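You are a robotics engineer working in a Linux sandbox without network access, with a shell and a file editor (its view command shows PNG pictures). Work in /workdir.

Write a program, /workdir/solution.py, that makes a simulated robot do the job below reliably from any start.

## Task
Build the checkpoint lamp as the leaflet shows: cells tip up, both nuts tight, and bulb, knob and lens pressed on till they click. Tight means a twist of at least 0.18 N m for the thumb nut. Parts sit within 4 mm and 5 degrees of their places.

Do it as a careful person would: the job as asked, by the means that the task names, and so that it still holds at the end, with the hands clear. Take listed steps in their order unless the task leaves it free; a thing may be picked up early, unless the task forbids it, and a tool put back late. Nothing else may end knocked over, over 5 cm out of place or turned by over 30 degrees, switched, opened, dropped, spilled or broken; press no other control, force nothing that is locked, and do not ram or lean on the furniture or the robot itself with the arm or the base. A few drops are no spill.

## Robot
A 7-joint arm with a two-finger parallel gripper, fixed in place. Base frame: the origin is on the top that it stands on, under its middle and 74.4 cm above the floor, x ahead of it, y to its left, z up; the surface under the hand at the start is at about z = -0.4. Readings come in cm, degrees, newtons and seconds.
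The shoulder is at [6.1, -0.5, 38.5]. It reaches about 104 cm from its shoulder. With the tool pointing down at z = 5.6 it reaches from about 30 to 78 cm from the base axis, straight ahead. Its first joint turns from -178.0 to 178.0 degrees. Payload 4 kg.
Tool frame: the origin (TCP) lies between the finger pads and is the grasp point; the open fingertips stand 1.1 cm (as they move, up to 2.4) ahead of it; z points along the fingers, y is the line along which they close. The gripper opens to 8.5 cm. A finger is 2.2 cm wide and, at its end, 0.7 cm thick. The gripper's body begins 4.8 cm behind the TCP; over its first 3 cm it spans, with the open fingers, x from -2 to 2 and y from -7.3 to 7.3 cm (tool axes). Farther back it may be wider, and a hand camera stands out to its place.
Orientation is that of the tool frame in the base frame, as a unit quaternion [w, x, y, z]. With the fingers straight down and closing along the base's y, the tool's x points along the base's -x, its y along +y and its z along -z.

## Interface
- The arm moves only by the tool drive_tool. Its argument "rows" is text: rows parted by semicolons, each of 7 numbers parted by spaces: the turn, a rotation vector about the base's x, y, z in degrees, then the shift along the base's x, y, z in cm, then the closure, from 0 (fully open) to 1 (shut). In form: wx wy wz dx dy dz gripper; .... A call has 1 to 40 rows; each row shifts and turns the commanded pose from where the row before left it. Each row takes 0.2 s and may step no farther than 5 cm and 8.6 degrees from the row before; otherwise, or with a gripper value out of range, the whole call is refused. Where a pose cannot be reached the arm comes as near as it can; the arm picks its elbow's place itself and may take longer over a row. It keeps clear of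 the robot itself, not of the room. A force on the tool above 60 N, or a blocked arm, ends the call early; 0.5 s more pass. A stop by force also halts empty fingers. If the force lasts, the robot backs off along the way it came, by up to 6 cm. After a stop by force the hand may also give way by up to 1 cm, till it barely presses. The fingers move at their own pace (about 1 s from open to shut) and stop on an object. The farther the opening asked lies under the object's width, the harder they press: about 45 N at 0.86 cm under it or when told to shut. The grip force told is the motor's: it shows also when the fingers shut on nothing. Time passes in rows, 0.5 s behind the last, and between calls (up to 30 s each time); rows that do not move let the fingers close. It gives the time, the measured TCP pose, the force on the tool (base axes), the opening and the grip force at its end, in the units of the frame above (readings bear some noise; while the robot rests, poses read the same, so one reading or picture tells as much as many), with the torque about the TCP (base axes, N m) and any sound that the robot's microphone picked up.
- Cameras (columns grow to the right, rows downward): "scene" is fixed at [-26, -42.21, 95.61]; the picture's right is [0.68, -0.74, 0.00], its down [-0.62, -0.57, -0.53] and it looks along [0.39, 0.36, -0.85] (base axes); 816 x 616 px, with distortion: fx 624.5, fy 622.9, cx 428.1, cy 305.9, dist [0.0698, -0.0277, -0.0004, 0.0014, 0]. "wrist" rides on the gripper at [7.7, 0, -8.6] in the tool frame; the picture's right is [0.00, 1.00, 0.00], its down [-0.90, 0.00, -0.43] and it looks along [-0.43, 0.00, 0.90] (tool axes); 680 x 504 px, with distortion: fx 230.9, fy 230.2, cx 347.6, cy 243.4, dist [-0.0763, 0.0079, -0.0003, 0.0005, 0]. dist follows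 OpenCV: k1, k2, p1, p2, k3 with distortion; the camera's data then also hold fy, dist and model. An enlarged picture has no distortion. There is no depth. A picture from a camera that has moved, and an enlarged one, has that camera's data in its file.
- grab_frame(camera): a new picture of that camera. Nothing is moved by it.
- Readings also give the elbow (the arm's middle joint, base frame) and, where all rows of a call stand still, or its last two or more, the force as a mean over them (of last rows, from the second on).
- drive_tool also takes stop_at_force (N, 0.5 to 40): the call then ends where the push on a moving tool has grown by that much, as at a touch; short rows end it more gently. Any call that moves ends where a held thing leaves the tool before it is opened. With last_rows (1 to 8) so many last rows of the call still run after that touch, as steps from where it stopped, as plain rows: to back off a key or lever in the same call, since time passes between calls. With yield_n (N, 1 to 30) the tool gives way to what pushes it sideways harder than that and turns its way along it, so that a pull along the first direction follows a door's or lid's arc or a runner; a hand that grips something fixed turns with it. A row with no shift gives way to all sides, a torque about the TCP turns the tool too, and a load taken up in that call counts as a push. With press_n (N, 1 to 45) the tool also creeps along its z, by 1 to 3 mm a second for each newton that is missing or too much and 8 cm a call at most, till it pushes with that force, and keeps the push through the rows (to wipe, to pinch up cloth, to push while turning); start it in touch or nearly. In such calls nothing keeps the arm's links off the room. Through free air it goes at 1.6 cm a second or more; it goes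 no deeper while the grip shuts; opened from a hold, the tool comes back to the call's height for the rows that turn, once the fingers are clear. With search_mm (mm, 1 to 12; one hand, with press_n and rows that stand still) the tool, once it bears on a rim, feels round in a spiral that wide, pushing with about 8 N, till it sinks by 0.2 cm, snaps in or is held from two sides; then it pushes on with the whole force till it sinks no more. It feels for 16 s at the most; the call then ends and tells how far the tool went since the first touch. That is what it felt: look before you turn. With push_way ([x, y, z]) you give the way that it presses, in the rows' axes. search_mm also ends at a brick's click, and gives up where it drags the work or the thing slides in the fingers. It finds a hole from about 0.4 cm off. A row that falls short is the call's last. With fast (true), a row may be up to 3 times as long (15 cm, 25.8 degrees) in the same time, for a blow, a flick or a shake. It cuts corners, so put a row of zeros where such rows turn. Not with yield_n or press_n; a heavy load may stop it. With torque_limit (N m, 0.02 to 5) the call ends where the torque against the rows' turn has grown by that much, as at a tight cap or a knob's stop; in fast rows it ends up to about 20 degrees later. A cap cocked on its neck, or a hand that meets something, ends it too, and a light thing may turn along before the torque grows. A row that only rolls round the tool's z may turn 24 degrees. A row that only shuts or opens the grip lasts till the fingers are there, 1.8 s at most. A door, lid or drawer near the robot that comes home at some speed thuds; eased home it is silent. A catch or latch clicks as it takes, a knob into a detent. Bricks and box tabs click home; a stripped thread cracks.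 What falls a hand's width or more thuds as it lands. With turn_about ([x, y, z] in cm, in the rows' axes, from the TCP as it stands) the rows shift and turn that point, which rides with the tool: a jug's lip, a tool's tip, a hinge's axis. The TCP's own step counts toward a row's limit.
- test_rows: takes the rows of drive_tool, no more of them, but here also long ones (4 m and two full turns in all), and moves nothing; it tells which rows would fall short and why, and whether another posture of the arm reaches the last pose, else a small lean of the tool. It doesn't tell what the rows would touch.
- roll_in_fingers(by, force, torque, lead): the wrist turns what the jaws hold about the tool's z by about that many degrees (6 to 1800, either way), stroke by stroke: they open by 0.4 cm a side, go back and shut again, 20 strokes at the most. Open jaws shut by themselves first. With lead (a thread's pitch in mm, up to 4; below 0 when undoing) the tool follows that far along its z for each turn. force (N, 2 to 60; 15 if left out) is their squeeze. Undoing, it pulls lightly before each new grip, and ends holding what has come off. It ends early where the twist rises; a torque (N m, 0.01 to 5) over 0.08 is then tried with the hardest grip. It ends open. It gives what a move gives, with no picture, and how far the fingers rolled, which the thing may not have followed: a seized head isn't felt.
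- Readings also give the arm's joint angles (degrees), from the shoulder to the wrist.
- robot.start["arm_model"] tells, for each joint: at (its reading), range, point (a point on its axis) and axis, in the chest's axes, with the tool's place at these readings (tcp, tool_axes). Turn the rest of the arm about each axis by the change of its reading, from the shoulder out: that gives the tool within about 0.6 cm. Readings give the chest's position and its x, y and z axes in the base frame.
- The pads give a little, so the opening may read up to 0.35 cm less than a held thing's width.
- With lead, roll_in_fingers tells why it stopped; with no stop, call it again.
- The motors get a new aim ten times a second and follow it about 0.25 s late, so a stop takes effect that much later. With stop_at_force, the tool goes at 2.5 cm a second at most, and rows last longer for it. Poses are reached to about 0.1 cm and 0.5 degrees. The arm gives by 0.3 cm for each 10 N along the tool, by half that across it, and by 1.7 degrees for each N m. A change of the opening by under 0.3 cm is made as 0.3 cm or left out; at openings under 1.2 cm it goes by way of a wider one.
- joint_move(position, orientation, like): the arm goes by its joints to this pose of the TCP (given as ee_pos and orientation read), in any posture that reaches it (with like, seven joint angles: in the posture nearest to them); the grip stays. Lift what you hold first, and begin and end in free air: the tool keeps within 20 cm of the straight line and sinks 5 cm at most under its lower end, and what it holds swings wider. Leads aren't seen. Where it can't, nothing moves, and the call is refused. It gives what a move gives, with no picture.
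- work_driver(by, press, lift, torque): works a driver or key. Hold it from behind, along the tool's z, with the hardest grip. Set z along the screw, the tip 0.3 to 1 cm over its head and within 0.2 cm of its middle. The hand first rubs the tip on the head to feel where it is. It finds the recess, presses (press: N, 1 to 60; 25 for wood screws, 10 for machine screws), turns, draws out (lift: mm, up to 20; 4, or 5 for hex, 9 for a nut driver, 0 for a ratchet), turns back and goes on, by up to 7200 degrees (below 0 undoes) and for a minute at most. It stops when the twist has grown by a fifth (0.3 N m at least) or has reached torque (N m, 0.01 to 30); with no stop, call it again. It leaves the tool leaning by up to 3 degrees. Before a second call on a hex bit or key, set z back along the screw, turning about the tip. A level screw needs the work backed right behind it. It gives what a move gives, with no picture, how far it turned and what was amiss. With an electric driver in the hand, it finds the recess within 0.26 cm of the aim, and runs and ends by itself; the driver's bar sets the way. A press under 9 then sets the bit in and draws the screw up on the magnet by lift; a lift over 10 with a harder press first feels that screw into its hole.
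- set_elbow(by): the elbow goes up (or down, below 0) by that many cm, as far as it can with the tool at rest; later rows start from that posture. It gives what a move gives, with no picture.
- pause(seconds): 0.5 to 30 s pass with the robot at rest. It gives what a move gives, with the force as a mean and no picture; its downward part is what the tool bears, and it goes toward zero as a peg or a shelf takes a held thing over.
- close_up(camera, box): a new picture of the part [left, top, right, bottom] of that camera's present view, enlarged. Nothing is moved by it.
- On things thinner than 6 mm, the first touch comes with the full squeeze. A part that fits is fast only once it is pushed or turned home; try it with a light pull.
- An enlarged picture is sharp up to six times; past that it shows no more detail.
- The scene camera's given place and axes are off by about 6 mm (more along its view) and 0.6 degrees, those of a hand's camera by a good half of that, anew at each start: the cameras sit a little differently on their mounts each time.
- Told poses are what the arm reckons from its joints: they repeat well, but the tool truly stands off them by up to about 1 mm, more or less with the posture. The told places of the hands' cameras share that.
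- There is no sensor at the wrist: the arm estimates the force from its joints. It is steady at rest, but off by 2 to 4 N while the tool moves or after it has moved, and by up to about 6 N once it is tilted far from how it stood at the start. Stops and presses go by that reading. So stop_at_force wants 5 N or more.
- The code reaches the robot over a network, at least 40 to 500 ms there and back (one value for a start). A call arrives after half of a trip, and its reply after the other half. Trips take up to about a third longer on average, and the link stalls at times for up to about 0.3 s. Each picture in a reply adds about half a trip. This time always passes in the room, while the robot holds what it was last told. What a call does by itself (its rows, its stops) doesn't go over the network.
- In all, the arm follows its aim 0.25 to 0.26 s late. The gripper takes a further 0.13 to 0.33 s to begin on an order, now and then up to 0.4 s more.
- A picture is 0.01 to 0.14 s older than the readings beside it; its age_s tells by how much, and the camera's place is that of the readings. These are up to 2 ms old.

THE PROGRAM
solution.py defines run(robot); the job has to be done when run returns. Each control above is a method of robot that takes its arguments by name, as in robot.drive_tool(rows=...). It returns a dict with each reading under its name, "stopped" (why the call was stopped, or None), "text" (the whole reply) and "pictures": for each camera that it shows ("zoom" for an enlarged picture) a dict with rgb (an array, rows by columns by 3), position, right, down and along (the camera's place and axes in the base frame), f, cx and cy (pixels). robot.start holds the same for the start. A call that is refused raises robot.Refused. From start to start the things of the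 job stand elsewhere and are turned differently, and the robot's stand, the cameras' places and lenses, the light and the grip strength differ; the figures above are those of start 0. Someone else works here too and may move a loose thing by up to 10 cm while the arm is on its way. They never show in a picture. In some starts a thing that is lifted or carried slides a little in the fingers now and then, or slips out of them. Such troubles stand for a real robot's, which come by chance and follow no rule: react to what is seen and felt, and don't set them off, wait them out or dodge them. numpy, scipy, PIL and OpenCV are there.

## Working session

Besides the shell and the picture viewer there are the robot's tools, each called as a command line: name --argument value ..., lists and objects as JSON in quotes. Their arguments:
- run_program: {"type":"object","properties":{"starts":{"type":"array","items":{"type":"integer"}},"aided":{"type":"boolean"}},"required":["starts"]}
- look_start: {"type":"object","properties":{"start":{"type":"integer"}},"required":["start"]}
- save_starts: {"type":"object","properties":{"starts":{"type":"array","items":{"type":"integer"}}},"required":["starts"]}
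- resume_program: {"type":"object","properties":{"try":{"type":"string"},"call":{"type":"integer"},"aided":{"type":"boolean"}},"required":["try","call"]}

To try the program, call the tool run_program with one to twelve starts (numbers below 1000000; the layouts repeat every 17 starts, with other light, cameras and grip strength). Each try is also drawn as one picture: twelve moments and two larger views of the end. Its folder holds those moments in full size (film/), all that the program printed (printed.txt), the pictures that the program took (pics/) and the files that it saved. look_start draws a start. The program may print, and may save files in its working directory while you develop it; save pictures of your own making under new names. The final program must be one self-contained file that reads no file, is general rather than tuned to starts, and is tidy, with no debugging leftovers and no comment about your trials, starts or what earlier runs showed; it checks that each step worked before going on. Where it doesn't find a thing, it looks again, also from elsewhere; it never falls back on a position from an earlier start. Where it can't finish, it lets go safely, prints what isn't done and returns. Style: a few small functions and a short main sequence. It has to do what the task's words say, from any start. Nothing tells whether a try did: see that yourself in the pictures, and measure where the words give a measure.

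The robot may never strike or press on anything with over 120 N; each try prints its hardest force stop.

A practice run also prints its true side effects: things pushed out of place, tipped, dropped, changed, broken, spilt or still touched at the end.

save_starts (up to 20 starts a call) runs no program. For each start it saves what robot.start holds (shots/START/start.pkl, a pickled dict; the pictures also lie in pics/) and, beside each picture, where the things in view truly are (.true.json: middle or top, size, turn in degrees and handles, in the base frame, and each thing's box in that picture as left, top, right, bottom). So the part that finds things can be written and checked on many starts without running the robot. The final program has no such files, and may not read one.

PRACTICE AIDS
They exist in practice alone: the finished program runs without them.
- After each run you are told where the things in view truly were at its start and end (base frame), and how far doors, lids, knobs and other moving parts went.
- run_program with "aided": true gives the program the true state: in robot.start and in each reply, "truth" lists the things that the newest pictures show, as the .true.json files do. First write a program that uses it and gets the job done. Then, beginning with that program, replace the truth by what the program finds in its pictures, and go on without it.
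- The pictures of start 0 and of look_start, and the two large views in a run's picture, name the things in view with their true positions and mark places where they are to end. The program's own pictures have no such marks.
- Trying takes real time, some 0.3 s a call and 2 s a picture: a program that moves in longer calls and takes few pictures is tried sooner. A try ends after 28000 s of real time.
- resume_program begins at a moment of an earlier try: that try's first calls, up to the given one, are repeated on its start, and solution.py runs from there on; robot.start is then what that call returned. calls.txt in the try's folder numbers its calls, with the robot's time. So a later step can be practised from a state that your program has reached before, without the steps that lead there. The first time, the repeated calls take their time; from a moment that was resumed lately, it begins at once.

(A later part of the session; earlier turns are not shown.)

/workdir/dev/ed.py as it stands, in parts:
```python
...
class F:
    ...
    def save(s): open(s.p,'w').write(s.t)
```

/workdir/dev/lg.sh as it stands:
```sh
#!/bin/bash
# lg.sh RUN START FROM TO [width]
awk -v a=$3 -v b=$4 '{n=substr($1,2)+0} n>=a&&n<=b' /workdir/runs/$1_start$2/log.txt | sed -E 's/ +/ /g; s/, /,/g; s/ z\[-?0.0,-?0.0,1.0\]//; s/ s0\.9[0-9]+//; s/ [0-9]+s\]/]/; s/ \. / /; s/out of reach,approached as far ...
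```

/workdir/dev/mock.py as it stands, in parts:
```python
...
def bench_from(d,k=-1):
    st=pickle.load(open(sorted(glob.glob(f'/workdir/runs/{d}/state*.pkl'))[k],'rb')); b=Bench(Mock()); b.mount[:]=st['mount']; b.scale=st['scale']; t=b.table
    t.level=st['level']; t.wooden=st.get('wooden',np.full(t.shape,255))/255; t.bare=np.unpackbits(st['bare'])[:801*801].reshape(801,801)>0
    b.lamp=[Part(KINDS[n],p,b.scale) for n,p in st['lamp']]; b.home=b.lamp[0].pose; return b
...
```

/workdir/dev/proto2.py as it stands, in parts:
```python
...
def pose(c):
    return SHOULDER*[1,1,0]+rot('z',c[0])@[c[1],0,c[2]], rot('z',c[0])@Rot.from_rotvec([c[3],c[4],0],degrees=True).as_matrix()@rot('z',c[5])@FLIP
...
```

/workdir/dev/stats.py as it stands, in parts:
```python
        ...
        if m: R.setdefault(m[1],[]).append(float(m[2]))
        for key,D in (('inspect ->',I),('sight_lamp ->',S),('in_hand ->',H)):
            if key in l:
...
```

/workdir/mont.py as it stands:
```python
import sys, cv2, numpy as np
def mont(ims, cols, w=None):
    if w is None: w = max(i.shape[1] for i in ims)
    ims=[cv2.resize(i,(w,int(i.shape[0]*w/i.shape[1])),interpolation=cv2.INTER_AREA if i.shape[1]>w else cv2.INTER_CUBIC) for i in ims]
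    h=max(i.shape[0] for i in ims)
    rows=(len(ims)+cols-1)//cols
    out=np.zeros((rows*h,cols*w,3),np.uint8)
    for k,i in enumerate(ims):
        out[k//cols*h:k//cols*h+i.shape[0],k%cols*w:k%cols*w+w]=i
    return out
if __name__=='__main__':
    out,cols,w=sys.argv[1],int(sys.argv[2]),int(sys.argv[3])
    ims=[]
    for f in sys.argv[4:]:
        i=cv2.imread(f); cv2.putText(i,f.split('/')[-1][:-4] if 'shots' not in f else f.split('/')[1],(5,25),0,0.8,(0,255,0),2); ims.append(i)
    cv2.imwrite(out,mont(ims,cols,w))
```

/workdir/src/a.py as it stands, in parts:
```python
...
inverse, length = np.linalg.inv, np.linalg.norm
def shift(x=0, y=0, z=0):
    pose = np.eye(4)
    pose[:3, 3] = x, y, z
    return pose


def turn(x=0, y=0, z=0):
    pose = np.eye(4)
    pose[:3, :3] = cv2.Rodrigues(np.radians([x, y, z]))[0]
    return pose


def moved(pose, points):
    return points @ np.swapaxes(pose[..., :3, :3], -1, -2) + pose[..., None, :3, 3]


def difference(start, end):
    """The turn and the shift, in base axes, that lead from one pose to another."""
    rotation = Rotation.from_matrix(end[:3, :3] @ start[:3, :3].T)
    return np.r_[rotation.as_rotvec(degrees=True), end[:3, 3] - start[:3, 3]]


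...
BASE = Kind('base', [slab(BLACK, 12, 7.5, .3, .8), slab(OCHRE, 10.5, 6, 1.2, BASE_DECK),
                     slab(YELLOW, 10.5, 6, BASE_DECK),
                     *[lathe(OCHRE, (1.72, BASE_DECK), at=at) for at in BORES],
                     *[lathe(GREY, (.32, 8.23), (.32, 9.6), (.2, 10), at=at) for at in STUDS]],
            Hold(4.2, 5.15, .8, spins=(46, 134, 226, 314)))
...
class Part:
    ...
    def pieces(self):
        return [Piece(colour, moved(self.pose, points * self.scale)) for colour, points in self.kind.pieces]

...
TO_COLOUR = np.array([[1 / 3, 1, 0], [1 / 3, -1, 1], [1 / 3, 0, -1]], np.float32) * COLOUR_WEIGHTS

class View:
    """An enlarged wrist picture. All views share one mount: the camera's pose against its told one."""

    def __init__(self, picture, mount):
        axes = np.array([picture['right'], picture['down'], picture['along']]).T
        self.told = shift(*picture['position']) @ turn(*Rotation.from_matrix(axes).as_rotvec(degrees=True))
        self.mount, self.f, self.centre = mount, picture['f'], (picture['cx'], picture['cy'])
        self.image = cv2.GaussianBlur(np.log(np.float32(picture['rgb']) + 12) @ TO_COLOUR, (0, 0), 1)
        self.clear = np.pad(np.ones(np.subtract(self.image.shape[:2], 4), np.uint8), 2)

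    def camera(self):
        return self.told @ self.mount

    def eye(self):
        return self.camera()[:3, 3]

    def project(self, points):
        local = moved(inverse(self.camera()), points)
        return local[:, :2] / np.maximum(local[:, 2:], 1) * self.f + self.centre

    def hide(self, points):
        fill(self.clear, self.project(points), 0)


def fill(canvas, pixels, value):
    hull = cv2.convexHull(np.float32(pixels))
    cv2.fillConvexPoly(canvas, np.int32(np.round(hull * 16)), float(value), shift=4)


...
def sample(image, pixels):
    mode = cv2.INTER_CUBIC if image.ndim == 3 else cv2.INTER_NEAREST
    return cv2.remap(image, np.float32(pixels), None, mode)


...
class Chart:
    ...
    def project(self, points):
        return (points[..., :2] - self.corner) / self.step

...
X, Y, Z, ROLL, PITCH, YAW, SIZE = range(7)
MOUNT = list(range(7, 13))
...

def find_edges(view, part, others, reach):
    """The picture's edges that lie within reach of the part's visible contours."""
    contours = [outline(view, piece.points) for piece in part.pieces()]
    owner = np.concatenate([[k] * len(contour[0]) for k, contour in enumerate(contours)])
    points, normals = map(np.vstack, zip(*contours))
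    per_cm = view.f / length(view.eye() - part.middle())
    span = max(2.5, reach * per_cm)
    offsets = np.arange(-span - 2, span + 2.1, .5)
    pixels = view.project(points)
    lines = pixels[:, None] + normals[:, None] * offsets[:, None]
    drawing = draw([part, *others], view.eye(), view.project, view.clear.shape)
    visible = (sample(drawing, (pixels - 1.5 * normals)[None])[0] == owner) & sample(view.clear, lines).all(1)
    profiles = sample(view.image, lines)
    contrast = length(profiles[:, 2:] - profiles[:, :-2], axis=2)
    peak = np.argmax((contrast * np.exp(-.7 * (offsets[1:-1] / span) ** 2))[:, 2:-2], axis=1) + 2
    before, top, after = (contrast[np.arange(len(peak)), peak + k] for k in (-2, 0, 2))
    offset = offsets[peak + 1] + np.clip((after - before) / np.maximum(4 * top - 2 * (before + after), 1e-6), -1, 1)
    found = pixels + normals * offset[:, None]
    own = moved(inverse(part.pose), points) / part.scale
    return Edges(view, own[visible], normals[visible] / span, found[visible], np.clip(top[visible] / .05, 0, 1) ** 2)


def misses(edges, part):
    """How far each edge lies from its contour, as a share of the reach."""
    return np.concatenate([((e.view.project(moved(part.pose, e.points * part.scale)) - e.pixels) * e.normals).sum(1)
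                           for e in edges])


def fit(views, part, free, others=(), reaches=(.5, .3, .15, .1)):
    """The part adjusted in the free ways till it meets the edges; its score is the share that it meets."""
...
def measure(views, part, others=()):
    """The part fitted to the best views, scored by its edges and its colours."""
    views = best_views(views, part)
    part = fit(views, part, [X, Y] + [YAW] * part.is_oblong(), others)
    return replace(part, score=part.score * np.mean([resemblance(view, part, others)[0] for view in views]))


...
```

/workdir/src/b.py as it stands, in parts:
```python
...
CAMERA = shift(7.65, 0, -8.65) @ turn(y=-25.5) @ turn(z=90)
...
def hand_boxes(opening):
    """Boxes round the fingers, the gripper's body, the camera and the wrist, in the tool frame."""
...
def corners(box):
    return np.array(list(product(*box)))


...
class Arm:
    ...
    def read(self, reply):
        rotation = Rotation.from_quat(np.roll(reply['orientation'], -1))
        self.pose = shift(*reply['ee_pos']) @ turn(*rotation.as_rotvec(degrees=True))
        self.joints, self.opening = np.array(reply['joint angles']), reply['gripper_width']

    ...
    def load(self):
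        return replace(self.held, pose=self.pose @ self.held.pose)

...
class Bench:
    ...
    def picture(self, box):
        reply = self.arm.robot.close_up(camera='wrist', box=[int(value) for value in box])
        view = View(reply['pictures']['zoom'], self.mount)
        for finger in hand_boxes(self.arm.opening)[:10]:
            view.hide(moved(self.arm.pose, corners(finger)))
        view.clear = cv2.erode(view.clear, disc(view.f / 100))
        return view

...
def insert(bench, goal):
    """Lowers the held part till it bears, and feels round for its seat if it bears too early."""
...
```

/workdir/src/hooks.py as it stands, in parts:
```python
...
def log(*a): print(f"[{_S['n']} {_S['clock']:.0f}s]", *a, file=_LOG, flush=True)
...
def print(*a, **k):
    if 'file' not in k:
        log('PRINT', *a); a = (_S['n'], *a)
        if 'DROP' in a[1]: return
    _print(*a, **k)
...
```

```bash
cd /workdir; dev/lg.sh 029 306 250 392 260 | grep -E "roll_|aim ->|stud_off|====|PRINT|stop_a=6.*TOUCH" | sed 's/by=1800 torque=//; s/fingers rolled: //' | head -40; grep -E "^\[3[0-9][0-9] .*roll_" runs/029_start306/log.txt | sed 's/^\(\[[0-9]*\).* q \[[^]]*\]/\1/; s/stops so far[^/]*//' | cut -c1-150
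```

```text
[255] drive 18 stop_a=6 [34.78,15.3,2.5] F [-0.3,-0.5,1.8] Tz 0.12 w 2.44 q [28,59,0,103,1,44,1] STOP 13: TOUCH
[256] drive 9 stop_a=6 [34.78,15.29,2.5] F [0.1,-0.4,1.4] Tz 0.14 w 2.44 q [28,59,0,103,1,44,1] STOP 3: TOUCH
[285] drive 18 stop_a=6 [29.07,22.3,2.38] F [0.7,0.2,1.2] Tz -0.01 w 2.52 q [47,52,1,126,12,7,16] STOP 13: TOUCH
[286] drive 8 stop_a=6 [29.06,22.29,2.38] F [0.3,0.1,1.5] Tz 0.02 w 2.52 q [47,52,1,126,12,7,16] STOP 3: TOUCH
[314] stud_offset -> [-0.13 0.01 0. ]
[314] aim -> [ 27.62 -16.55 10.07][-0.0,0.1,-1.7]
[319] drive 14 stop_a=6 [27.64,-16.58,10.83] F [-0.9,-1.5,0.3] Tz -0.07 w 2.44 q [-37,35,0,139,-1,6,0] STOP 8: TOUCH
[320] drive 8 stop_a=6 [27.64,-16.58,10.83] F [-0.8,-1.1,1.0] Tz -0.07 w 2.44 q [-37,35,0,139,-1,6,0] STOP 3: TOUCH
[321] roll_ 0.35 [27.3,-16.5,10.5] F [-0.4,-1.7,1.2] Tz -0.03 w 3.76 q [-5,43,46,141,-78,30,-151] 950.0 / strokes: 6
[324] roll_ 0.35 [27.27,-16.52,10.31] F [-0.2,-0.2,0.3] Tz -0.14 w 3.76 q [-5,43,46,141,-80,30,-159] 730.0 / strokes: 5
[327] roll_ 0.35 [27.15,-16.48,10.1] F [-1.1,-0.5,0.5] Tz -0.09 w 3.76 q [-24,37,19,141,-74,12,-16] 604.0 / strokes: 6 / stopped: the twist at the wrist rose to the torque asked for
[335] ==== install thumb nut real 908 cpu 81
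[356] stud_offset -> [-0.17 0.06 0. ]
[356] aim -> [32.45 -2.38 10.05][0.1,0.1,4.5]
[361] drive 14 stop_a=6 [32.47,-2.37,10.78] F [-0.8,0.2,0.9] Tz -0.13 w 2.52 q [-5,35,0,140,0,5,4] STOP 7: TOUCH
[362] drive 8 stop_a=6 [32.47,-2.37,10.78] F [-0.6,0.2,1.0] Tz -0.13 w 2.52 q [-5,35,0,140,0,5,4] STOP 3: TOUCH
[363] roll_ 0.35 [32.33,-2.49,10.48] F [-0.3,-1.3,1.8] Tz -0.02 w 3.8 q [19,39,35,143,-84,21,-149] 960.0 / strokes: 6
[366] roll_ 0.35 [32.93,-1.93,10.49] F [-0.7,-1.4,1.0] Tz -0.03 w 3.8 q [-2,35,4,142,-64,4,-21] 689.0 / strokes: 6
[369] roll_ 0.35 [33.61,-3.07,10.33] F [-0.6,0.0,1.3] Tz -0.06 w 0.0 q [43,81,94,142,-83,87,7] 183.0 / strokes: 2 / stopped: the grip shut on nothing
[372] roll_ 0.35 [33.58,-3.07,10.36] F [-0.9,0.7,1.0] Tz -0.05 w 0.0 q [43,81,94,142,-83,87,7] 0.0 / strokes: 0 / stopped: the jaws are shut,and hold nothing
[375] roll_ 0.25 [33.55,-3.05,10.02] F [-0.5,0.3,0.8] Tz -0.02 w 0.0 q [43,81,93,142,-84,86,4] 1.0 / strokes: 1 / stopped: the grip shut on nothing
[378] roll_ 0.25 [33.56,-3.05,10.38] F [-0.3,0.7,0.8] Tz -0.16 w 0.0 q [43,81,94,142,-83,86,4] 0.0 / strokes: 0 / stopped: the jaws are shut,and hold nothing
[381] roll_ 0.25 [33.56,-3.05,10.37] F [-0.4,0.6,0.9] Tz -0.15 w 0.0 q [43,81,94,142,-83,86,4] 0.0 / strokes: 0 / stopped: the jaws are shut,and hold nothing
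[384] roll_ 0.25 [33.55,-3.07,10.27] F [-0.2,0.5,0.9] Tz -0.05 w 0.0 q [43,81,94,142,-83,86,4] 0.0 / strokes: 0 / stopped: the jaws are shut,and hold nothing
[386] PRINT thumb nut: it does not come tight
[321 fingers rolled: 950.0 / strokes: 6
[324 fingers rolled: 730.0 / strokes: 5
[327 fingers rolled: 604.0 / strokes: 6 / stopped: the twist at the wrist rose to the torque asked for
[363 fingers rolled: 960.0 / strokes: 6
[366 fingers rolled: 689.0 / strokes: 6
[369 fingers rolled: 183.0 / strokes: 2 / stopped: the grip shut on nothing
[372 fingers rolled: 0.0 / strokes: 0 / stopped: the jaws are shut, and hold nothing
[375 fingers rolled: 1.0 / strokes: 1 / stopped: the grip shut on nothing
[378 fingers rolled: 0.0 / strokes: 0 / stopped: the jaws are shut, and hold nothing
[381 fingers rolled: 0.0 / strokes: 0 / stopped: the jaws are shut, and hold nothing
[384 fingers rolled: 0.0 / strokes: 0 / stopped: the jaws are shut, and hold nothing
```

```bash
cd /workdir; dev/lg.sh 029 314 40 103 150 | grep -E "fit <base|sight_l|calibrate|slide" | awk '!s[$1]++' | head -14; dev/lg.sh 029 315 185 212 150 | grep -E "fit <|measure|insert|sight_l|TRUE" | head -20; ls runs/029_start314 | grep fit00 | tr '\n' ' '
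```

```text
[49] fit <base [ 28.59 -10.12 -0.18] yaw91.0 sc0.52> d [ 0. 0. 0.12 0.46 0.33 -0.25] mount [ 0.22 -0. -0.11 -0.52 -0.2 -0.25]
[55] fit <base [ 28.59 -10.08 -0.18] yaw91.0 sc0.67> d [ 0. 0. 0. -0. 0.04 0. ] 
[65] fit <base [ 29.96 -13.05 -0.18] yaw73.1 sc0.63> d [ 0. 0. 2.12 -0.13 0.08 0. ] 
[85] fit <base [ 29.99 -13.04 -0.18] yaw73.1 sc0.44> d [ 0. 0. -0.05 0.03 0. 0. ] 
[89] fit <base [ 30.08 -12.99 -0.18] yaw72.9 sc0.46> d [ 0. 0. 2.94 -0.13 -0.2 0. ] 
[92] fit <base [ 30. -13.02 -0.18] yaw73.0 sc0.44> d [ 0. 0. -0.08 -0.12 -0.03 0. ] 
[99] fit <base [ 30.05 -13.07 -0.18] yaw72.9 sc0.47> d [ 0. 0. 3.09 0.06 -0.02 0. ] 
[103] fit <base [ 30.08 -12.95 -0.18] yaw72.8 sc0.45> d [ 0. 0. 2.8 -0.18 -0.16 0. ] 
[190] TRUE lamp cell off [ 0.08 -0. 0.09] tool [ 0.08 0.03 -0.09] tilt 14 yaw 165.0 0.965] yaw107.2 sc0.21>
[190] fit <base [33.44 4.8 -0.55] yaw84.5 sc0.87> d [ 0. 0. 0. 0.02 -0. 0. ] 
[190] sight_lamp -> 
[198] insert -> 
[202] fit <base [33.68 5.02 -0.55] yaw82.9 sc0.53> d [ 0. 0. -1.58 0.24 0.22 0. ] 
[202] sight_lamp -> 
[204] fit <cell [31.49 8.6 1.19] yaw112.9 sc0.58> d [0. 0. 0. 0.07 0.58 0. ] 
[204] measure cell score 0.35
[207] fit <cell [31.49 8.59 1.19] yaw112.9 sc0.53> d [0. 0. 0. 0.07 0.56 0. ] 
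[207] measure cell score 0.32
[211] fit <cell [31.55 8.54 1.19] yaw112.9 sc0.48> d [0. 0. 0. 0.13 0.51 0. ] 
[211] measure cell score 0.21
fit0005_base.jpg fit0006_base.jpg fit0008_base.jpg fit0011_base.jpg fit0016_base.jpg fit0049_base.jpg fit0055_base.jpg fit0065_base.jpg fit0076_cell.jpg fit0085_base.jpg fit0089_base.jpg fit0092_base.jpg fit0099_base.jpg 
```

```bash
cd /workdir; dev/lg.sh 029 306 362 372 200 | grep -v TRUE; grep -m1 "limit at" runs/029_start306/log.txt | cut -c1-220; dev/lg.sh 029 306 385 392 150| grep -v " fit "; dev/lg.sh 029 315 168 202 150 | grep -vE "joint|measure" | tail -28; python3 mont.py m.png 2 640 runs/029_start314/fit0049_base.jpg runs/029_start314/fit0085_base.jpg runs/029_start315/fit0202_base.jpg runs/029_start315/fit0204_cell.jpg
```

```text
[362] drive 8 stop_a=6 [32.47,-2.37,10.78] F [-0.6,0.2,1.0] Tz -0.13 w 2.52 q [-5,35,0,140,0,5,4] STOP 3: TOUCH
[362] insert -> 
[363] roll_ by=1800 torque=0.35 [32.33,-2.49,10.48] F [-0.3,-1.3,1.8] Tz -0.02 w 3.8 q [19,39,35,143,-84,21,-149] fingers rolled: 960.0 / strokes: 6
[364] drive 1 [32.32,-2.49,10.47] F [-0.4,-1.4,1.7] Tz -0.03 w 3.31 q [19,39,35,143,-84,21,-149] 
[365] drive 1 stop_a=6 [32.3,-2.49,10.36] F [-0.2,-1.4,2.0] Tz -0.03 w 3.31 q [19,39,34,143,-84,21,-148] 
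[366] roll_ by=1800 torque=0.35 [32.93,-1.93,10.49] F [-0.7,-1.4,1.0] Tz -0.03 w 3.8 q [-2,35,4,142,-64,4,-21] fingers rolled: 689.0 / strokes: 6
[367] drive 1 [33.07,-1.94,10.54] F [1.7,-0.5,1.5] Tz 0.03 w 3.31 q [-3,35,4,141,-64,4,-21] 
[368] drive 1 stop_a=6 [33.05,-1.95,10.44] F [1.9,-1.5,4.5] Tz 0.0 w 3.31 q [-4,35,2,142,-64,3,-21] 
[369] roll_ by=1800 torque=0.35 [33.61,-3.07,10.33] F [-0.6,0.0,1.3] Tz -0.06 w 0.0 q [43,81,94,142,-83,87,7] fingers rolled: 183.0 / strokes: 2 / stopped: the grip shut on nothing
[370] drive 1 [33.61,-3.06,10.32] F [-0.8,0.9,1.2] Tz -0.1 w 3.28 q [43,81,94,142,-83,87,7] 
[371] drive 1 stop_a=6 [33.61,-3.06,10.32] F [-0.6,0.9,1.3] Tz -0.1 w 3.28 q [43,81,94,142,-83,87,7] 
[372] roll_ by=1800 torque=0.35 [33.58,-3.07,10.36] F [-0.9,0.7,1.0] Tz -0.05 w 0.0 q [43,81,94,142,-83,87,7] fingers rolled: 0.0 / strokes: 0 / stopped: the jaws are shut,and hold nothing
[632 2049s]    . joint  [33.49, -1.73, 22.83] F [-0.6, 0.4, 0.9] Tz -0.07 w 0.0 q [-3, 13, 0, 132, 1, 35, -24] stops so far: 1, the hardest at 85 N / stopped: the force on the tool passed its limit at 85 N (the readings 
[385] drive 1 [33.55,-3.07,10.27] F [-0.2,0.3,0.9] Tz -0.05 w 3.28 q [43,81,94,142,-83,86,4] 
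[386] drive 1 stop_a=6 [33.56,-3.04,10.36] F [-0.1,0.7,0.8] Tz -0.08 w 3.28 q [43,81,94,142,-83,86,4] 
[386] PRINT thumb nut: it does not come tight
[387] drive 1 [33.55,-3.05,10.35] F [-0.1,0.5,0.8] Tz -0.08 w 4.08 q [43,81,94,142,-83,86,4] 
[388] drive 2 [33.59,-3.07,13.88] F [0.1,0.4,0.6] Tz -0.04 w 4.08 q [45,75,99,141,-76,85,2] 
[389] set_e by=30 [33.59,-3.04,13.86] F [-0.8,0.5,0.8] Tz -0.15 w 4.08 q [12,30,26,140,-51,17,-36] OOR: row 1
[390] joint [30.46,-2.73,22.62] F [-1.0,-0.2,1.5] Tz -0.14 w 4.08 q [-6,10,1,138,0,32,-40] 
[391] joint [27.88,-2.41,30.02] F [-0.5,0.0,1.8] Tz -0.03 w 4.08 q [-8,-4,-2,132,0,51,1] 
[177] LOCATED cell tipped 0 score 0.40 true lamp cell tilt 0 off [-0.17 0.09 0.09]
[177] find_loose lens -> <lens [ 17.97 -14.67 -0.55] yaw0.0 sc0.60>
[177] cheapest -> <plan 1.6 [-113.0,18.0,5.0,-6.0,14.0,23.0] [17.0,26.0,7.0,-2.0,15.0,7.0]>
[177] cheapest -> <plan 8.7 [-113.0,18.0,5.0,-6.0,14.0,23.0] [-84.0,32.0,5.0,2.0,15.0,-6.0]>
[178] drive 1 [-2.99,-20.06,29.97] F [2.2,-2.0,-0.8] Tz 0.23 w 3.93 q [-108,-4,6,132,0,52,0] 
[181] fit <cell [ -1.55 -16.61 -0.55] yaw0.0 sc0.69> d [ 0. 0. 0. -0.22 0.18 0. ] 
[182] drive 5 stop_a=6 [-1.61,-16.79,7.78] F [1.0,-1.2,-0.9] Tz 0.43 w 3.93 q [-106,44,2,142,19,10,-1] 
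[183] drive 12 stop_a=6 [-1.52,-16.76,5.45] F [0.7,-0.7,0.6] Tz 0.23 w 3.93 q [-104,49,4,142,19,4,-2] 
[184] drive 2 stop_a=6 [-1.53,-16.77,5.3] F [0.4,0.2,-0.3] Tz 0.11 w 3.93 q [-104,49,4,142,19,4,-2] 
[185] drive 1 [-1.53,-16.78,5.3] F [0.5,0.1,-0.2] Tz 0.11 w 3.16 q [-104,49,4,142,19,4,-2] 
[185] pick -> 
[186] drive 5 [-1.46,-16.79,18.7] F [1.2,-0.2,-2.9] Tz 0.27 w 3.16 q [-115,21,-10,138,12,36,4] 
[190] TRUE lamp cell off [ 0.08 -0. 0.09] tool [ 0.08 0.03 -0.09] tilt 14 yaw 165.0 0.965] yaw107.2 sc0.21>
[190] fit <base [33.44 4.8 -0.55] yaw84.5 sc0.87> d [ 0. 0. 0. 0.02 -0. 0. ] 
[190] sight_lamp -> 
[190] aim -> [31.26 7.82 7.04][-1.9,15.1,7.3]
[192] drive 4 stop_a=10 [31.28,7.82,12.08] F [1.7,-1.6,-0.6] Tz 0.22 w 3.16 q [18,37,-1,126,3,32,4] 
[193] drive 5 stop_a=6 [31.33,7.81,11.23] F [2.0,-1.5,-1.1] Tz 0.31 w 3.16 q [18,39,0,126,3,31,3] 
[194] drive 3 stop_a=6 [31.19,7.81,10.77] F [0.9,-1.4,-1.2] Tz 0.13 w 3.16 q [18,39,0,126,3,30,3] 
[195] drive 3 stop_a=6 [31.34,7.85,10.34] F [1.3,-0.7,-0.4] Tz 0.05 w 3.16 q [18,40,0,126,3,29,3] 
[196] drive 21 stop_a=6 [31.28,7.82,10.15] F [1.5,-0.6,-0.8] Tz 0.12 w 3.16 q [18,40,0,126,3,28,3] STOP 4: TOUCH
[197] drive 20 stop_a=6 [31.24,7.77,10.05] F [1.6,-1.2,-2.2] Tz 0.08 w 3.16 q [18,40,0,126,3,28,3] STOP 3: TOUCH
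[198] drive 10 press_=10 search=4 [31.56,8.57,7.12] F [1.7,-0.1,4.7] Tz 0.18 w 3.16 q [20,45,0,126,4,23,2] the tool went since the first touch: [0.34,
[198] insert -> 
[199] drive 1 [31.59,8.59,7.11] F [1.2,-1.1,0.0] Tz 0.17 w 3.93 q [20,45,0,126,4,23,2] 
[200] drive 3 [31.25,8.42,13.79] F [1.3,0.5,-1.2] Tz 0.28 w 3.93 q [19,34,-1,126,3,35,3] 
[202] fit <base [33.68 5.02 -0.55] yaw82.9 sc0.53> d [ 0. 0. -1.58 0.24 0.22 0. ] 
[202] sight_lamp -> 
```

View /workdir/m.png

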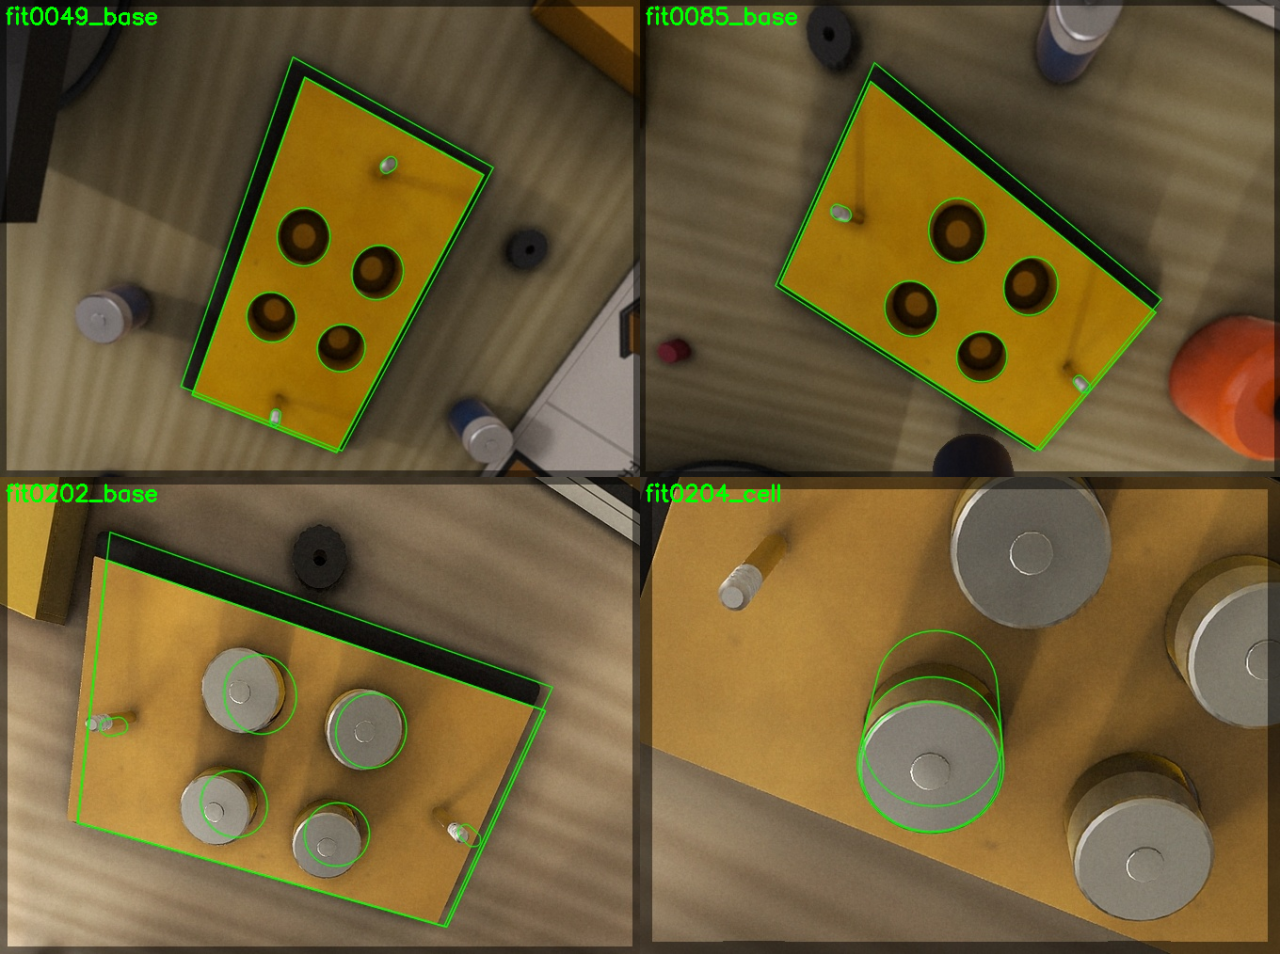

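```bash
cd /workdir; ls runs/029_start314/pics | head -50 | grep png | tr '\n' ' '; cat runs/029_start314/pics/049_zoom.json | head -c 600; echo; grep -h "mount" runs/02[489]*/log.txt | sed -E 's/.* sc([0-9.]+)>.*/\1/' | sort | tr '\n' ' '; echo;  for d in runs/02[489]*; do echo -n "${d: -3}:$(grep -B1 'sight_lamp ->' $d/log.txt | grep -oE 'sc[0-9.]+' | sort | head -1) "; done
```

```text
000_scene.png 000_wrist.png 006_zoom.png 007_zoom.png 010_zoom.png 011_zoom.png 013_zoom.png 014_zoom.png 018_zoom.png 019_zoom.png 023_zoom.png 029_zoom.png 036_zoom.png 041_zoom.png 047_zoom.png 055_zoom.png 061_zoom.png 064_zoom.png 072_zoom.png 085_zoom.png 087_zoom.png 088_zoom.png 090_zoom.png 092_zoom.png 098_zoom.png 
0.52 0.62 0.66 0.67 0.68 0.68 0.68 0.69 0.70 0.71 0.71 0.72 0.73 0.74 0.76 0.78 0.78 0.78 0.79 0.79 0.80 0.81 0.81 0.81 0.81 0.82 0.82 0.83 0.83 0.83 0.84 0.84 0.85 0.86 0.87 0.88 
239:sc0.66 241:sc0.73 242:sc0.69 244:sc0.73 246:sc0.60 247:sc0.62 248:sc0.66 249:sc0.61 251:sc0.66 252:sc0.65 253:sc0.66 255:sc0.64 rt0:sc0.60 274:sc0.62 277:sc0.62 278:sc0.69 279:sc0.59 284:sc0.69 288:sc0.65 291:sc0.74 294:sc0.65 296:sc0.61 301:sc0.70 305:sc0.64 306:sc0.65 307:sc0.61 309:sc0.73 310:sc0.67 313:sc0.55 314:sc0.59 315:sc0.53 316:sc0.68 319:sc0.67 320:sc0.67 321:sc0.61 322:sc0.59 cat: runs/029_start314/pics/049_zoom.json: No such file or directory
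```

```bash
cd /workdir; cat > dev/pics.py <<'E'
# loads a try's own zoom pictures by log call number
exec(open('/workdir/dev/fallen.py').read())
def state_at(d,n):
    fs=sorted(glob.glob(f'/workdir/runs/{d}/state*.pkl')); return bench_from(d,max([0]+[k for k,f in enumerate(fs) if int(f[-8:-4])<=n]))
def zooms(d):
    ref=[int(m[1]) for m in re.finditer(r'^\[(\d+) .*REFUSED',open(f'/workdir/runs/{d}/log.txt').read(),re.M)]; out={}
    for n in range(1,3000):
        f=f'/workdir/runs/{d}/pics/{n+sum(r<n for r in ref):03d}_zoom.png'
        if os.path.exists(f): out[n]=f
    return out
def pic(f,mount,opening=4):
    p=json.load(open(f[:-3]+'json')); p['rgb']=cv2.imread(f)[...,::-1]; v=View(p,mount); v.rgb=p['rgb']
    for box in hand_boxes(opening)[:10]: v.hide(moved(v.told@inverse(CAMERA),corners(box)))
    return v
def overlay(v,part,z=1):
    im=np.uint8(255*(cv2.resize(np.ascontiguousarray(v.rgb[...,::-1]),None,fx=z,fy=z,interpolation=cv2.INTER_CUBIC)/255)**.6)
    for p in part.pieces(): cv2.polylines(im,[np.int32(cv2.convexHull(np.float32((v.project(p.points)+.5)*z-.5))*16)],True,(0,255,0),1,cv2.LINE_AA,4)
    return im
E
cat > dev/t47.py <<'E'
exec(open('/workdir/dev/pics.py').read())
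d='029_start314'; Zs=zooms(d); print([n for n in Zs if n<90]); b=state_at(d,0); print(b.scale,b.table.level)
vs=[pic(Zs[n],b.mount,8.5) for n in Zs if 14<n<=49]
p=Part(BASE,shift(28.59,-10.12,-.18)@turn(z=91),b.scale)
for k in range(3):
    p=fit(vs,p,[X,Y,Z,YAW,SIZE,*MOUNT],reaches=(.4,.25,.15,.1,.1)); print(p.pose[:3,3],p.scale,p.score,difference(np.eye(4),b.mount))
print([round(float(fit([v],p,[X,Y,YAW]).score),2) for v in vs])
v=vs[-2]; e=find_edges(v,p,(),.1); m=misses([e],p); im=overlay(v,p,2)
for u,w,x in zip(e.pixels,e.weights,m): cv2.circle(im,tuple(np.int32(u*2+.5).tolist()),3,(255,0,0) if w<.6 else (0,0,255) if abs(x)>.4 else (255,255,255),-1)
cv2.imwrite('m.png',im)
E
python3 dev/t47.py
```

```text
[6, 7, 10, 11, 13, 14, 18, 19, 23, 29, 36, 41, 47, 55, 61, 64, 72, 85, 87, 88]
0.9448403015441155 -0.17605967998835892
[ 28.59 -10.14  -0.23] 0.947513726279672 0.553084193668177 [ 0.28  0.07 -0.06 -0.55 -0.18 -0.26]
[ 28.59 -10.14  -0.23] 0.9475800797088385 0.551234436159527 [ 0.28  0.04 -0.04 -0.55 -0.18 -0.27]
[ 28.59 -10.14  -0.22] 0.9472568374326675 0.5502484291008393 [ 0.28  0.06 -0.06 -0.55 -0.18 -0.26]
[0.46, 0.48, 0.55, 0.73, 0.61, 0.59, 0.6]
```

View /workdir/m.png

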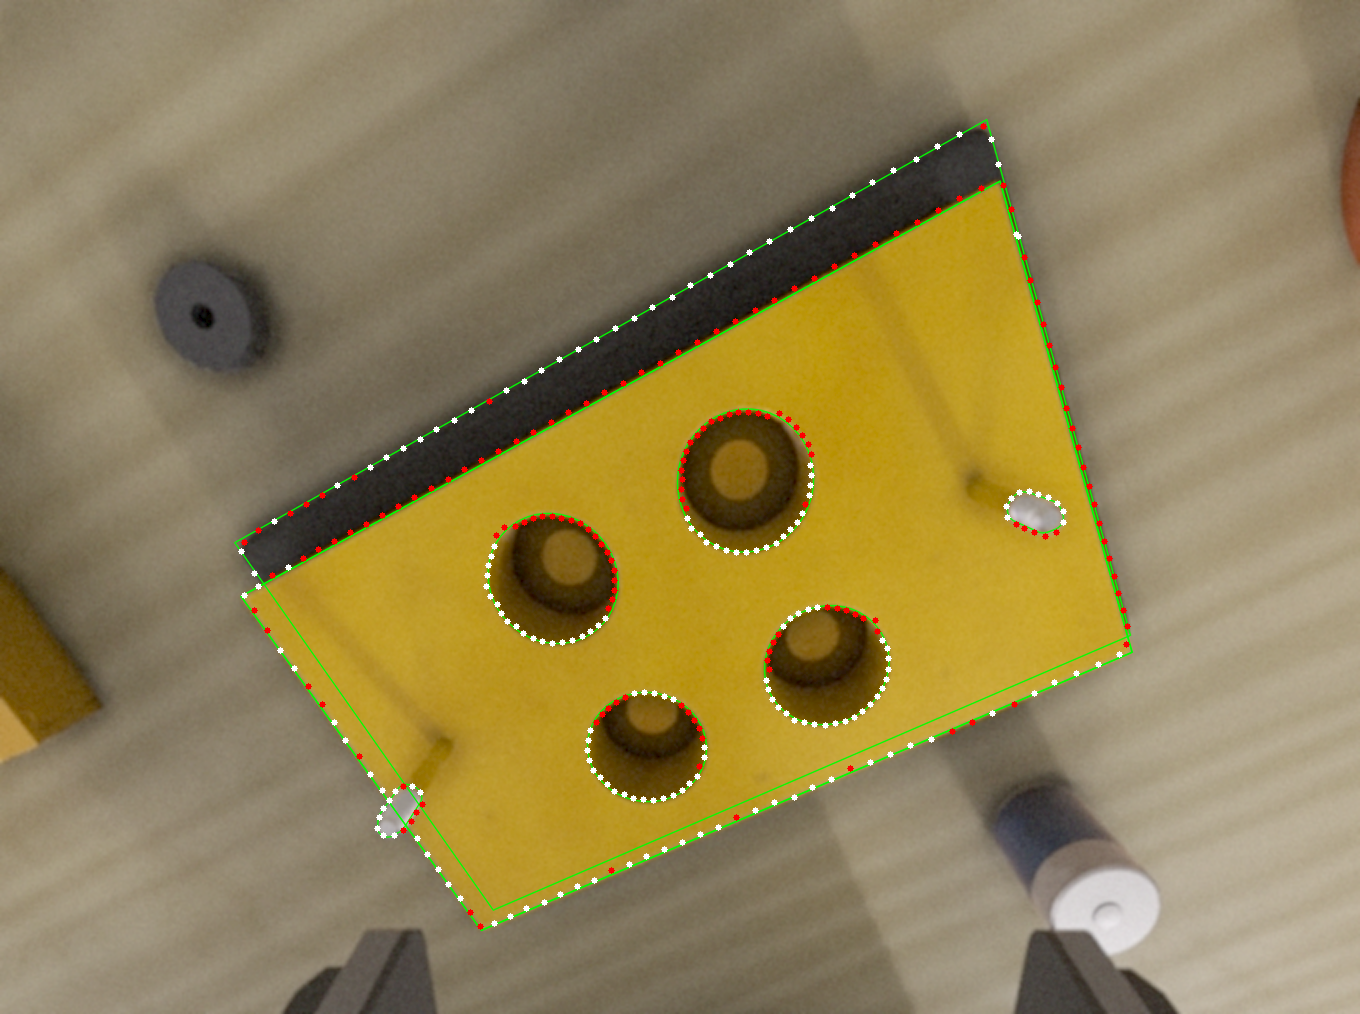

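```bash
cd /workdir; sed -n '1,12p' runs/029_start314/calls.txt | cut -c1-80; head -12 runs/029_start314/log.txt | cut -c1-70; cat runs/029_start314/pics/055_zoom.json | tr -d ' \n' | cut -c1-500; ls runs/029_start314/pics | grep -v zoom | head
```

```text
1 2.0 s drive_tool
2 4.2 s drive_tool
3 7.5 s joint_move
4 10.9 s joint_move
5 11.1 s close_up
6 11.3 s close_up
7 13.7 s joint_move
8 13.9 s close_up
9 14.2 s close_up
10 16.5 s joint_move
11 16.6 s close_up
12 16.9 s close_up
[1 2s]    . drive 7 [10.95, -51.92, 45.02] F [-0.2, 0.1, -0.9] Tz 0.05
[2 4s]    . drive 7 [9.14, -33.78, 45.01] F [1.2, -1.7, 0.0] Tz 0.16 w
[3 8s]    . joint  [20.17, -22.64, 45.03] F [-0.8, -0.7, -1.0] Tz -0.0
[4 11s]    . joint  [31.44, -11.84, 44.97] F [-0.1, -0.8, -0.5] Tz -0.
[7 14s]    . joint  [33.98, 0.02, 44.99] F [-0.7, -1.4, -1.2] Tz 0.09 
[10 16s]    . joint  [31.37, 11.84, 45.01] F [0.4, -1.2, -0.5] Tz -0.0
[12 16s]   fit <base [ 27.69 -10.23  -1.23] z[0.0, 0.0, 1.0] yaw91.3 s
[12 16s]   fit <base [39.09 17.93 -4.94] z[0.0, 0.0, 1.0] yaw86.8 s0.9
[12 16s]   fit <base [  2.86 -57.83   0.31] z[0.0, 0.0, 1.0] yaw-0.4 s
[12 16s]   fit <base [60.39 40.53  2.11] z[0.0, 0.0, 1.0] yaw89.3 s0.9
[13 20s]    . joint  [30.7, -1.08, 36.88] F [0.2, 0.8, 0.0] Tz 0.0 w 8
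[14 22s]    . joint  [25.84, -9.44, 29.95] F [1.3, -0.2, -0.1] Tz -0.0
{"position":[37.0,-17.87,30.68],"right":[0.0851,-0.9964,-0.0041],"down":[-0.9934,-0.0845,-0.0768],"along":[0.0762,0.0106,-0.997],"f":633.3,"cx":552.5,"cy":-1.8,"age_s":0.096}
000_scene.json
000_scene.png
000_wrist.json
000_wrist.png
```

```bash
cd /workdir; python3 - <<'E'
s=open('dev/pics.py').read(); i=s.index('def zooms'); j=s.index('def pic(')
s=s[:i]+'''def zooms(d):
    ns=[int(l.split()[0]) for l in open(f'/workdir/runs/{d}/calls.txt') if 'close_up' in l]
    return dict(zip(ns,sorted(glob.glob(f'/workdir/runs/{d}/pics/*_zoom.png'),key=lambda f:int(os.path.basename(f).split('_')[0]))))
'''+s[j:]
open('dev/pics.py','w').write(s)
E
cp src/a.py /tmp/a_log.py
cat > /tmp/e.py <<'E'
import sys; sys.path.insert(0,'/workdir/dev'); from ed import *
a=F('a')
a.sub('''        self.image = cv2.GaussianBlur(np.log(np.float32(picture['rgb']) + 12) @ TO_COLOUR, (0, 0), 1)
''','''        self.light = cv2.GaussianBlur(np.float32(picture['rgb']) + 12, (0, 0), 1)
        self.image = np.log(self.light) @ TO_COLOUR
''')
a.sub('''    profiles = sample(view.image, lines)
''','''    profiles = sample(view.light, lines)
    profiles = profiles / profiles.mean(1, keepdims=True) @ TO_COLOUR
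''')
a.save()
E
python3 /tmp/e.py
cat > dev/t48.py <<'E'
exec(open('/workdir/dev/pics.py').read())
if sys.argv[1]=='log':
    s=open('/tmp/a_log.py').read(); exec(s[s.index('class View'):s.index('def fill')]); exec(s[s.index('def find_edges'):s.index('def misses')])
R={}
for d in sorted(glob.glob('/workdir/runs/02[489]*')):
    d=os.path.basename(d); Zs=zooms(d); b=state_at(d,0); L=open(f'runs/{d}/log.txt').read()
    m=re.search(r'\[(\d+) .*fit <base \[\s*(\S+)\s+(\S+)\s+([-\d.]+)\s*\].*?yaw(\S+) s(\S+).*mount',L)
    vs=[pic(Zs[n],b.mount,8.5) for n in Zs if 13<n<=int(m[1])]
    p=Part(BASE,shift(*map(float,m.groups()[1:4]))@turn(z=float(m[5])),b.scale); m0=b.mount.copy()
    q=fit(vs,p,[X,Y,Z,YAW,SIZE,*MOUNT],reaches=(.4,.25,.15,.1,.1))
    w=[float(x) for x in re.findall(r' w ([\d.]+) q .*\n.*pick ->',L)][:4]
    R[d]=(q.score,q.scale,q.pose,b.mount.copy(),np.mean(w))
pickle.dump(R,open(f'/tmp/cal_{sys.argv[1]}.pkl','wb'))
E
(python3 dev/t48.py log & python3 dev/t48.py lin; wait); python3 - <<'E'
import pickle,numpy as np
A,B=(pickle.load(open(f'/tmp/cal_{k}.pkl','rb')) for k in('log','lin'))
np.set_printoptions(precision=3,suppress=True,linewidth=200)
a,b=(np.array([[r[0],r[1],*r[2][:3,3],*r[3][:3,3],r[4]] for r in R.values()]) for R in(A,B))
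print(np.sort(a[:,0]).round(2));print(np.sort(b[:,0]).round(2));print((b-a).mean(0),(b-a).std(0)); print('mount',a[:,5:8].mean(0),a[:,5:8].std(0),b[:,5:8].std(0))
for x in(a,b):
    G={}
    for d,r in zip(A,x): G.setdefault(int(d.split('start')[1])%17,[]).append(r)
    print('within layout sd',np.sqrt(np.mean([np.var(g,axis=0,ddof=1) for g in G.values() if len(g)>1],axis=0))[1:5])
E
```

```text
[0.53 0.63 0.65 0.67 0.68 0.68 0.69 0.7  0.7  0.71 0.72 0.72 0.73 0.74 0.76 0.78 0.79 0.79 0.79 0.8  0.8  0.81 0.81 0.81 0.81 0.81 0.82 0.82 0.83 0.83 0.84 0.84 0.85 0.85 0.87 0.88]
[0.63 0.69 0.73 0.78 0.78 0.78 0.79 0.81 0.83 0.83 0.84 0.84 0.84 0.85 0.85 0.85 0.85 0.86 0.86 0.86 0.86 0.87 0.87 0.87 0.87 0.87 0.87 0.88 0.88 0.88 0.89 0.89 0.9  0.9  0.9  0.92]
[ 0.076 -0.001  0.    -0.001 -0.005 -0.003 -0.012  0.004  0.   ] [0.053 0.002 0.004 0.003 0.032 0.015 0.012 0.013 0.   ]
mount [ 0.022 -0.098  0.027] [0.269 0.196 0.567] [0.267 0.196 0.573]
within layout sd [0.002 0.043 0.036 0.077]
within layout sd [0.002 0.044 0.036 0.079]<string>:358: RuntimeWarning: invalid value encountered in divide
```

```bash
cd /workdir; sed -i 's|profiles / profiles.mean(1, keepdims=True) @|profiles / (profiles.mean(1, keepdims=True) + 1) @|' src/a.py; cat > dev/t49.py <<'E'
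exec(open('/workdir/dev/pics.py').read())
s=open('src/a.py').read(); src=s[s.index('def find_edges'):s.index('def misses')]
C=pickle.load(open('/tmp/cal_lin.pkl','rb')); ds=sorted(C,key=lambda d:C[d][0]); ds=ds[:7]+ds[-20::5]
for G in (1,1.5,2.2):
  exec(src.replace('sample(view.light, lines)',f'np.abs(sample(view.light, lines))**{G}').replace('@ TO_COLOUR',f'@ TO_COLOUR/{G}')); out=[]
  for d in ds:
    Zs=zooms(d); mount=C[d][3].copy(); L=open(f'runs/{d}/log.txt').read(); n1=int(re.search(r'\[(\d+) .*mount',L)[1])
    vs=[pic(Zs[n],mount,8.5) for n in Zs if 13<n<=n1]
    out.append(fit(vs,Part(BASE,C[d][2],C[d][1]),[X,Y,Z,YAW,SIZE,*MOUNT],reaches=(.25,.15,.1,.1)).score)
  print(G,np.array(out))
E
python3 dev/t49.py
```

```text
1 [0.64 0.69 0.73 0.78 0.78 0.79 0.79 0.85 0.87 0.87 0.89]
1.5 [0.58 0.66 0.66 0.78 0.68 0.7  0.67 0.85 0.85 0.81 0.86]
2.2 [0.53 0.57 0.58 0.68 0.6  0.61 0.56 0.75 0.79 0.71 0.76]
```

```bash
cd /workdir; cat >> dev/pics.py <<'E'
PART=r'<([a-z ]+) \[\s*(\S+)\s+(\S+)\s+([-\d.]+)\s*\] z(\[.*?\]) yaw(\S+) s(\S+) sc(\S+)>'
def parse(l):
    m=re.search(PART,l); z=eval(m[5]); tip=np.degrees(np.arccos(np.clip(z[2],-1,1)))
    yaw=np.degrees(np.arctan2(z[1],z[0])) if 1<tip<179 else float(m[6])
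    return Part(KINDS[m[1]],shift(*map(float,m.groups()[1:4]))@turn(z=yaw)@turn(y=tip),float(m[7]),float(m[8]))
def callno(l): return int(l[1:].split()[0])
E
cat > dev/t50.py <<'E'
exec(open('/workdir/dev/pics.py').read())
R={}
for d in sorted(glob.glob('/workdir/runs/02[489]*'))[int(sys.argv[1])::2]:
    d=os.path.basename(d); Zs=zooms(d); b=state_at(d,0); L=[l for l in open(f'runs/{d}/log.txt') if 'TRUE' not in l]; w=8.5
    for k,l in enumerate(L[:-2]):
        if m:=re.search(r' w ([\d.]+) q',l): w=float(m[1])
        n=callno(l) if l[0]=='[' else 0; last=[x for x in Zs if x<=n]
        def add(tag,p,new): R.setdefault((tag,p.kind.name),[]).append((p.score,new,d[-3:],n))
        if ' locate ' in l and '<' in l: p=parse(l); add('locate',p,measure([pic(Zs[x],b.mount,w) for x in last[-4:]],p).score)
        elif 'find_loose' in l and '<' in l and 'locate' not in L[k+1] and 'lens' not in l and d[-3:] in('306','315') and n>390 and parse(l).score>.17:
            p=parse(l); add('false',p,measure([pic(Zs[x],b.mount,w) for x in last[-4:]],p).score)
        elif 'sight_lamp ->' in l and k%3==0: p=parse(L[k-1]); add('lamp',p,fit([pic(Zs[n],b.mount,w)],p,[X,Y,YAW],[q for q in state_at(d,n+4).lamp if q.kind is not p.kind]).score)
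        elif ' measure ' in l:
            p=replace(parse(L[k-1]),score=float(l.split()[-1]))
            if 'inspect ->' in L[k+1]: add('inspect',p,measure([pic(Zs[n],b.mount,w)],p,state_at(d,n-3).lamp).score)
            elif p.pose[2,3]<b.table.level+1.5: add('hover' if 'FAILED' not in L[k+1] else 'hoverF',p,measure([pic(Zs[n],b.mount,w)],p).score)
pickle.dump(R,open(f'/tmp/sc{sys.argv[1]}.pkl','wb'))
E
(python3 dev/t50.py 0 & python3 dev/t50.py 1; wait); cat > /tmp/p.py <<'E'
import pickle,numpy as np
A,B=(pickle.load(open(f'/tmp/sc{k}.pkl','rb')) for k in(0,1))
for k in sorted({*A,*B}):
    r=A.get(k,[])+B.get(k,[]); x=np.array([v[:2] for v in r]); f=lambda v:' '.join('%.2f'%u for u in np.percentile(v,(0,10,50,100)))
    print(*k,len(r),'old',f(x[:,0]),'| new',f(x[:,1]),min(r,key=lambda v:v[1])[2:])
E
python3 /tmp/p.py
```

```text
false cell 19 old 0.18 0.18 0.23 0.30 | new -0.14 0.00 0.17 0.31 ('315', 512)
false thumb nut 40 old 0.18 0.19 0.22 0.33 | new 0.00 0.00 0.19 0.36 ('306', 408)
hover bulb 65 old 0.18 0.30 0.34 0.49 | new 0.18 0.29 0.33 0.49 ('246', 428)
hover cell 151 old 0.21 0.39 0.47 0.57 | new 0.20 0.39 0.47 0.58 ('315', 181)
hover cover 34 old 0.33 0.41 0.48 0.57 | new 0.35 0.41 0.50 0.60 ('310', 287)
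hover knob 33 old 0.54 0.60 0.66 0.75 | new 0.56 0.63 0.70 0.79 ('294', 447)
hover lens 38 old 0.42 0.48 0.52 0.62 | new 0.46 0.53 0.59 0.70 ('246', 548)
hover reflector ring 33 old 0.47 0.48 0.57 0.67 | new 0.46 0.48 0.57 0.66 ('307', 362)
hover thumb nut 97 old 0.37 0.54 0.63 0.71 | new 0.38 0.55 0.65 0.72 ('247', 311)
hoverF bulb 2 old 0.00 0.00 0.00 0.00 | new -0.01 -0.01 -0.00 0.00 ('246', 369)
hoverF cell 9 old -0.04 -0.03 -0.01 0.01 | new -0.04 -0.03 -0.01 0.01 ('251', 147)
hoverF cover 2 old 0.03 0.03 0.04 0.04 | new 0.03 0.03 0.03 0.04 ('321', 197)
hoverF lens 1 old 0.01 0.01 0.01 0.01 | new 0.01 0.01 0.01 0.01 ('274', 465)
hoverF thumb nut 3 old 0.00 0.00 0.00 0.02 | new -0.00 -0.00 0.00 0.02 ('305', 291)
inspect bulb 33 old 0.24 0.25 0.39 0.50 | new 0.25 0.27 0.44 0.54 ('320', 387)
inspect cell 139 old 0.25 0.33 0.38 0.47 | new 0.30 0.35 0.41 0.50 ('279', 215)
inspect cover 34 old 0.38 0.42 0.47 0.57 | new 0.41 0.47 0.52 0.63 ('251', 260)
inspect knob 33 old 0.49 0.53 0.65 0.76 | new 0.51 0.55 0.70 0.78 ('319', 498)
inspect lens 33 old 0.41 0.49 0.53 0.58 | new 0.45 0.51 0.55 0.60 ('246', 580)
inspect reflector ring 33 old 0.47 0.52 0.59 0.68 | new 0.51 0.56 0.63 0.72 ('321', 362)
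inspect thumb nut 67 old 0.51 0.55 0.59 0.68 | new 0.31 0.56 0.61 0.69 ('288', 348)
lamp base 92 old 0.57 0.66 0.79 0.88 | new 0.64 0.74 0.83 0.94 ('277', 180)
lamp cover 152 old 0.58 0.65 0.73 0.90 | new 0.37 0.63 0.76 0.84 ('320', 465)
locate bulb 67 old 0.37 0.43 0.51 0.61 | new 0.38 0.42 0.51 0.62 ('322', 394)
locate cell 163 old 0.39 0.45 0.53 0.67 | new 0.35 0.47 0.54 0.67 ('279', 95)
locate cover 36 old 0.43 0.49 0.56 0.62 | new 0.45 0.53 0.60 0.65 ('251', 233)
locate knob 33 old 0.41 0.48 0.56 0.66 | new 0.46 0.55 0.61 0.69 ('279', 658)
locate lens 41 old 0.44 0.48 0.55 0.65 | new 0.51 0.53 0.62 0.70 ('279', 717)
locate reflector ring 33 old 0.35 0.42 0.46 0.51 | new 0.40 0.45 0.49 0.55 ('274', 330)
locate thumb nut 101 old 0.43 0.50 0.59 0.72 | new 0.40 0.54 0.63 0.72 ('306', 605)
```

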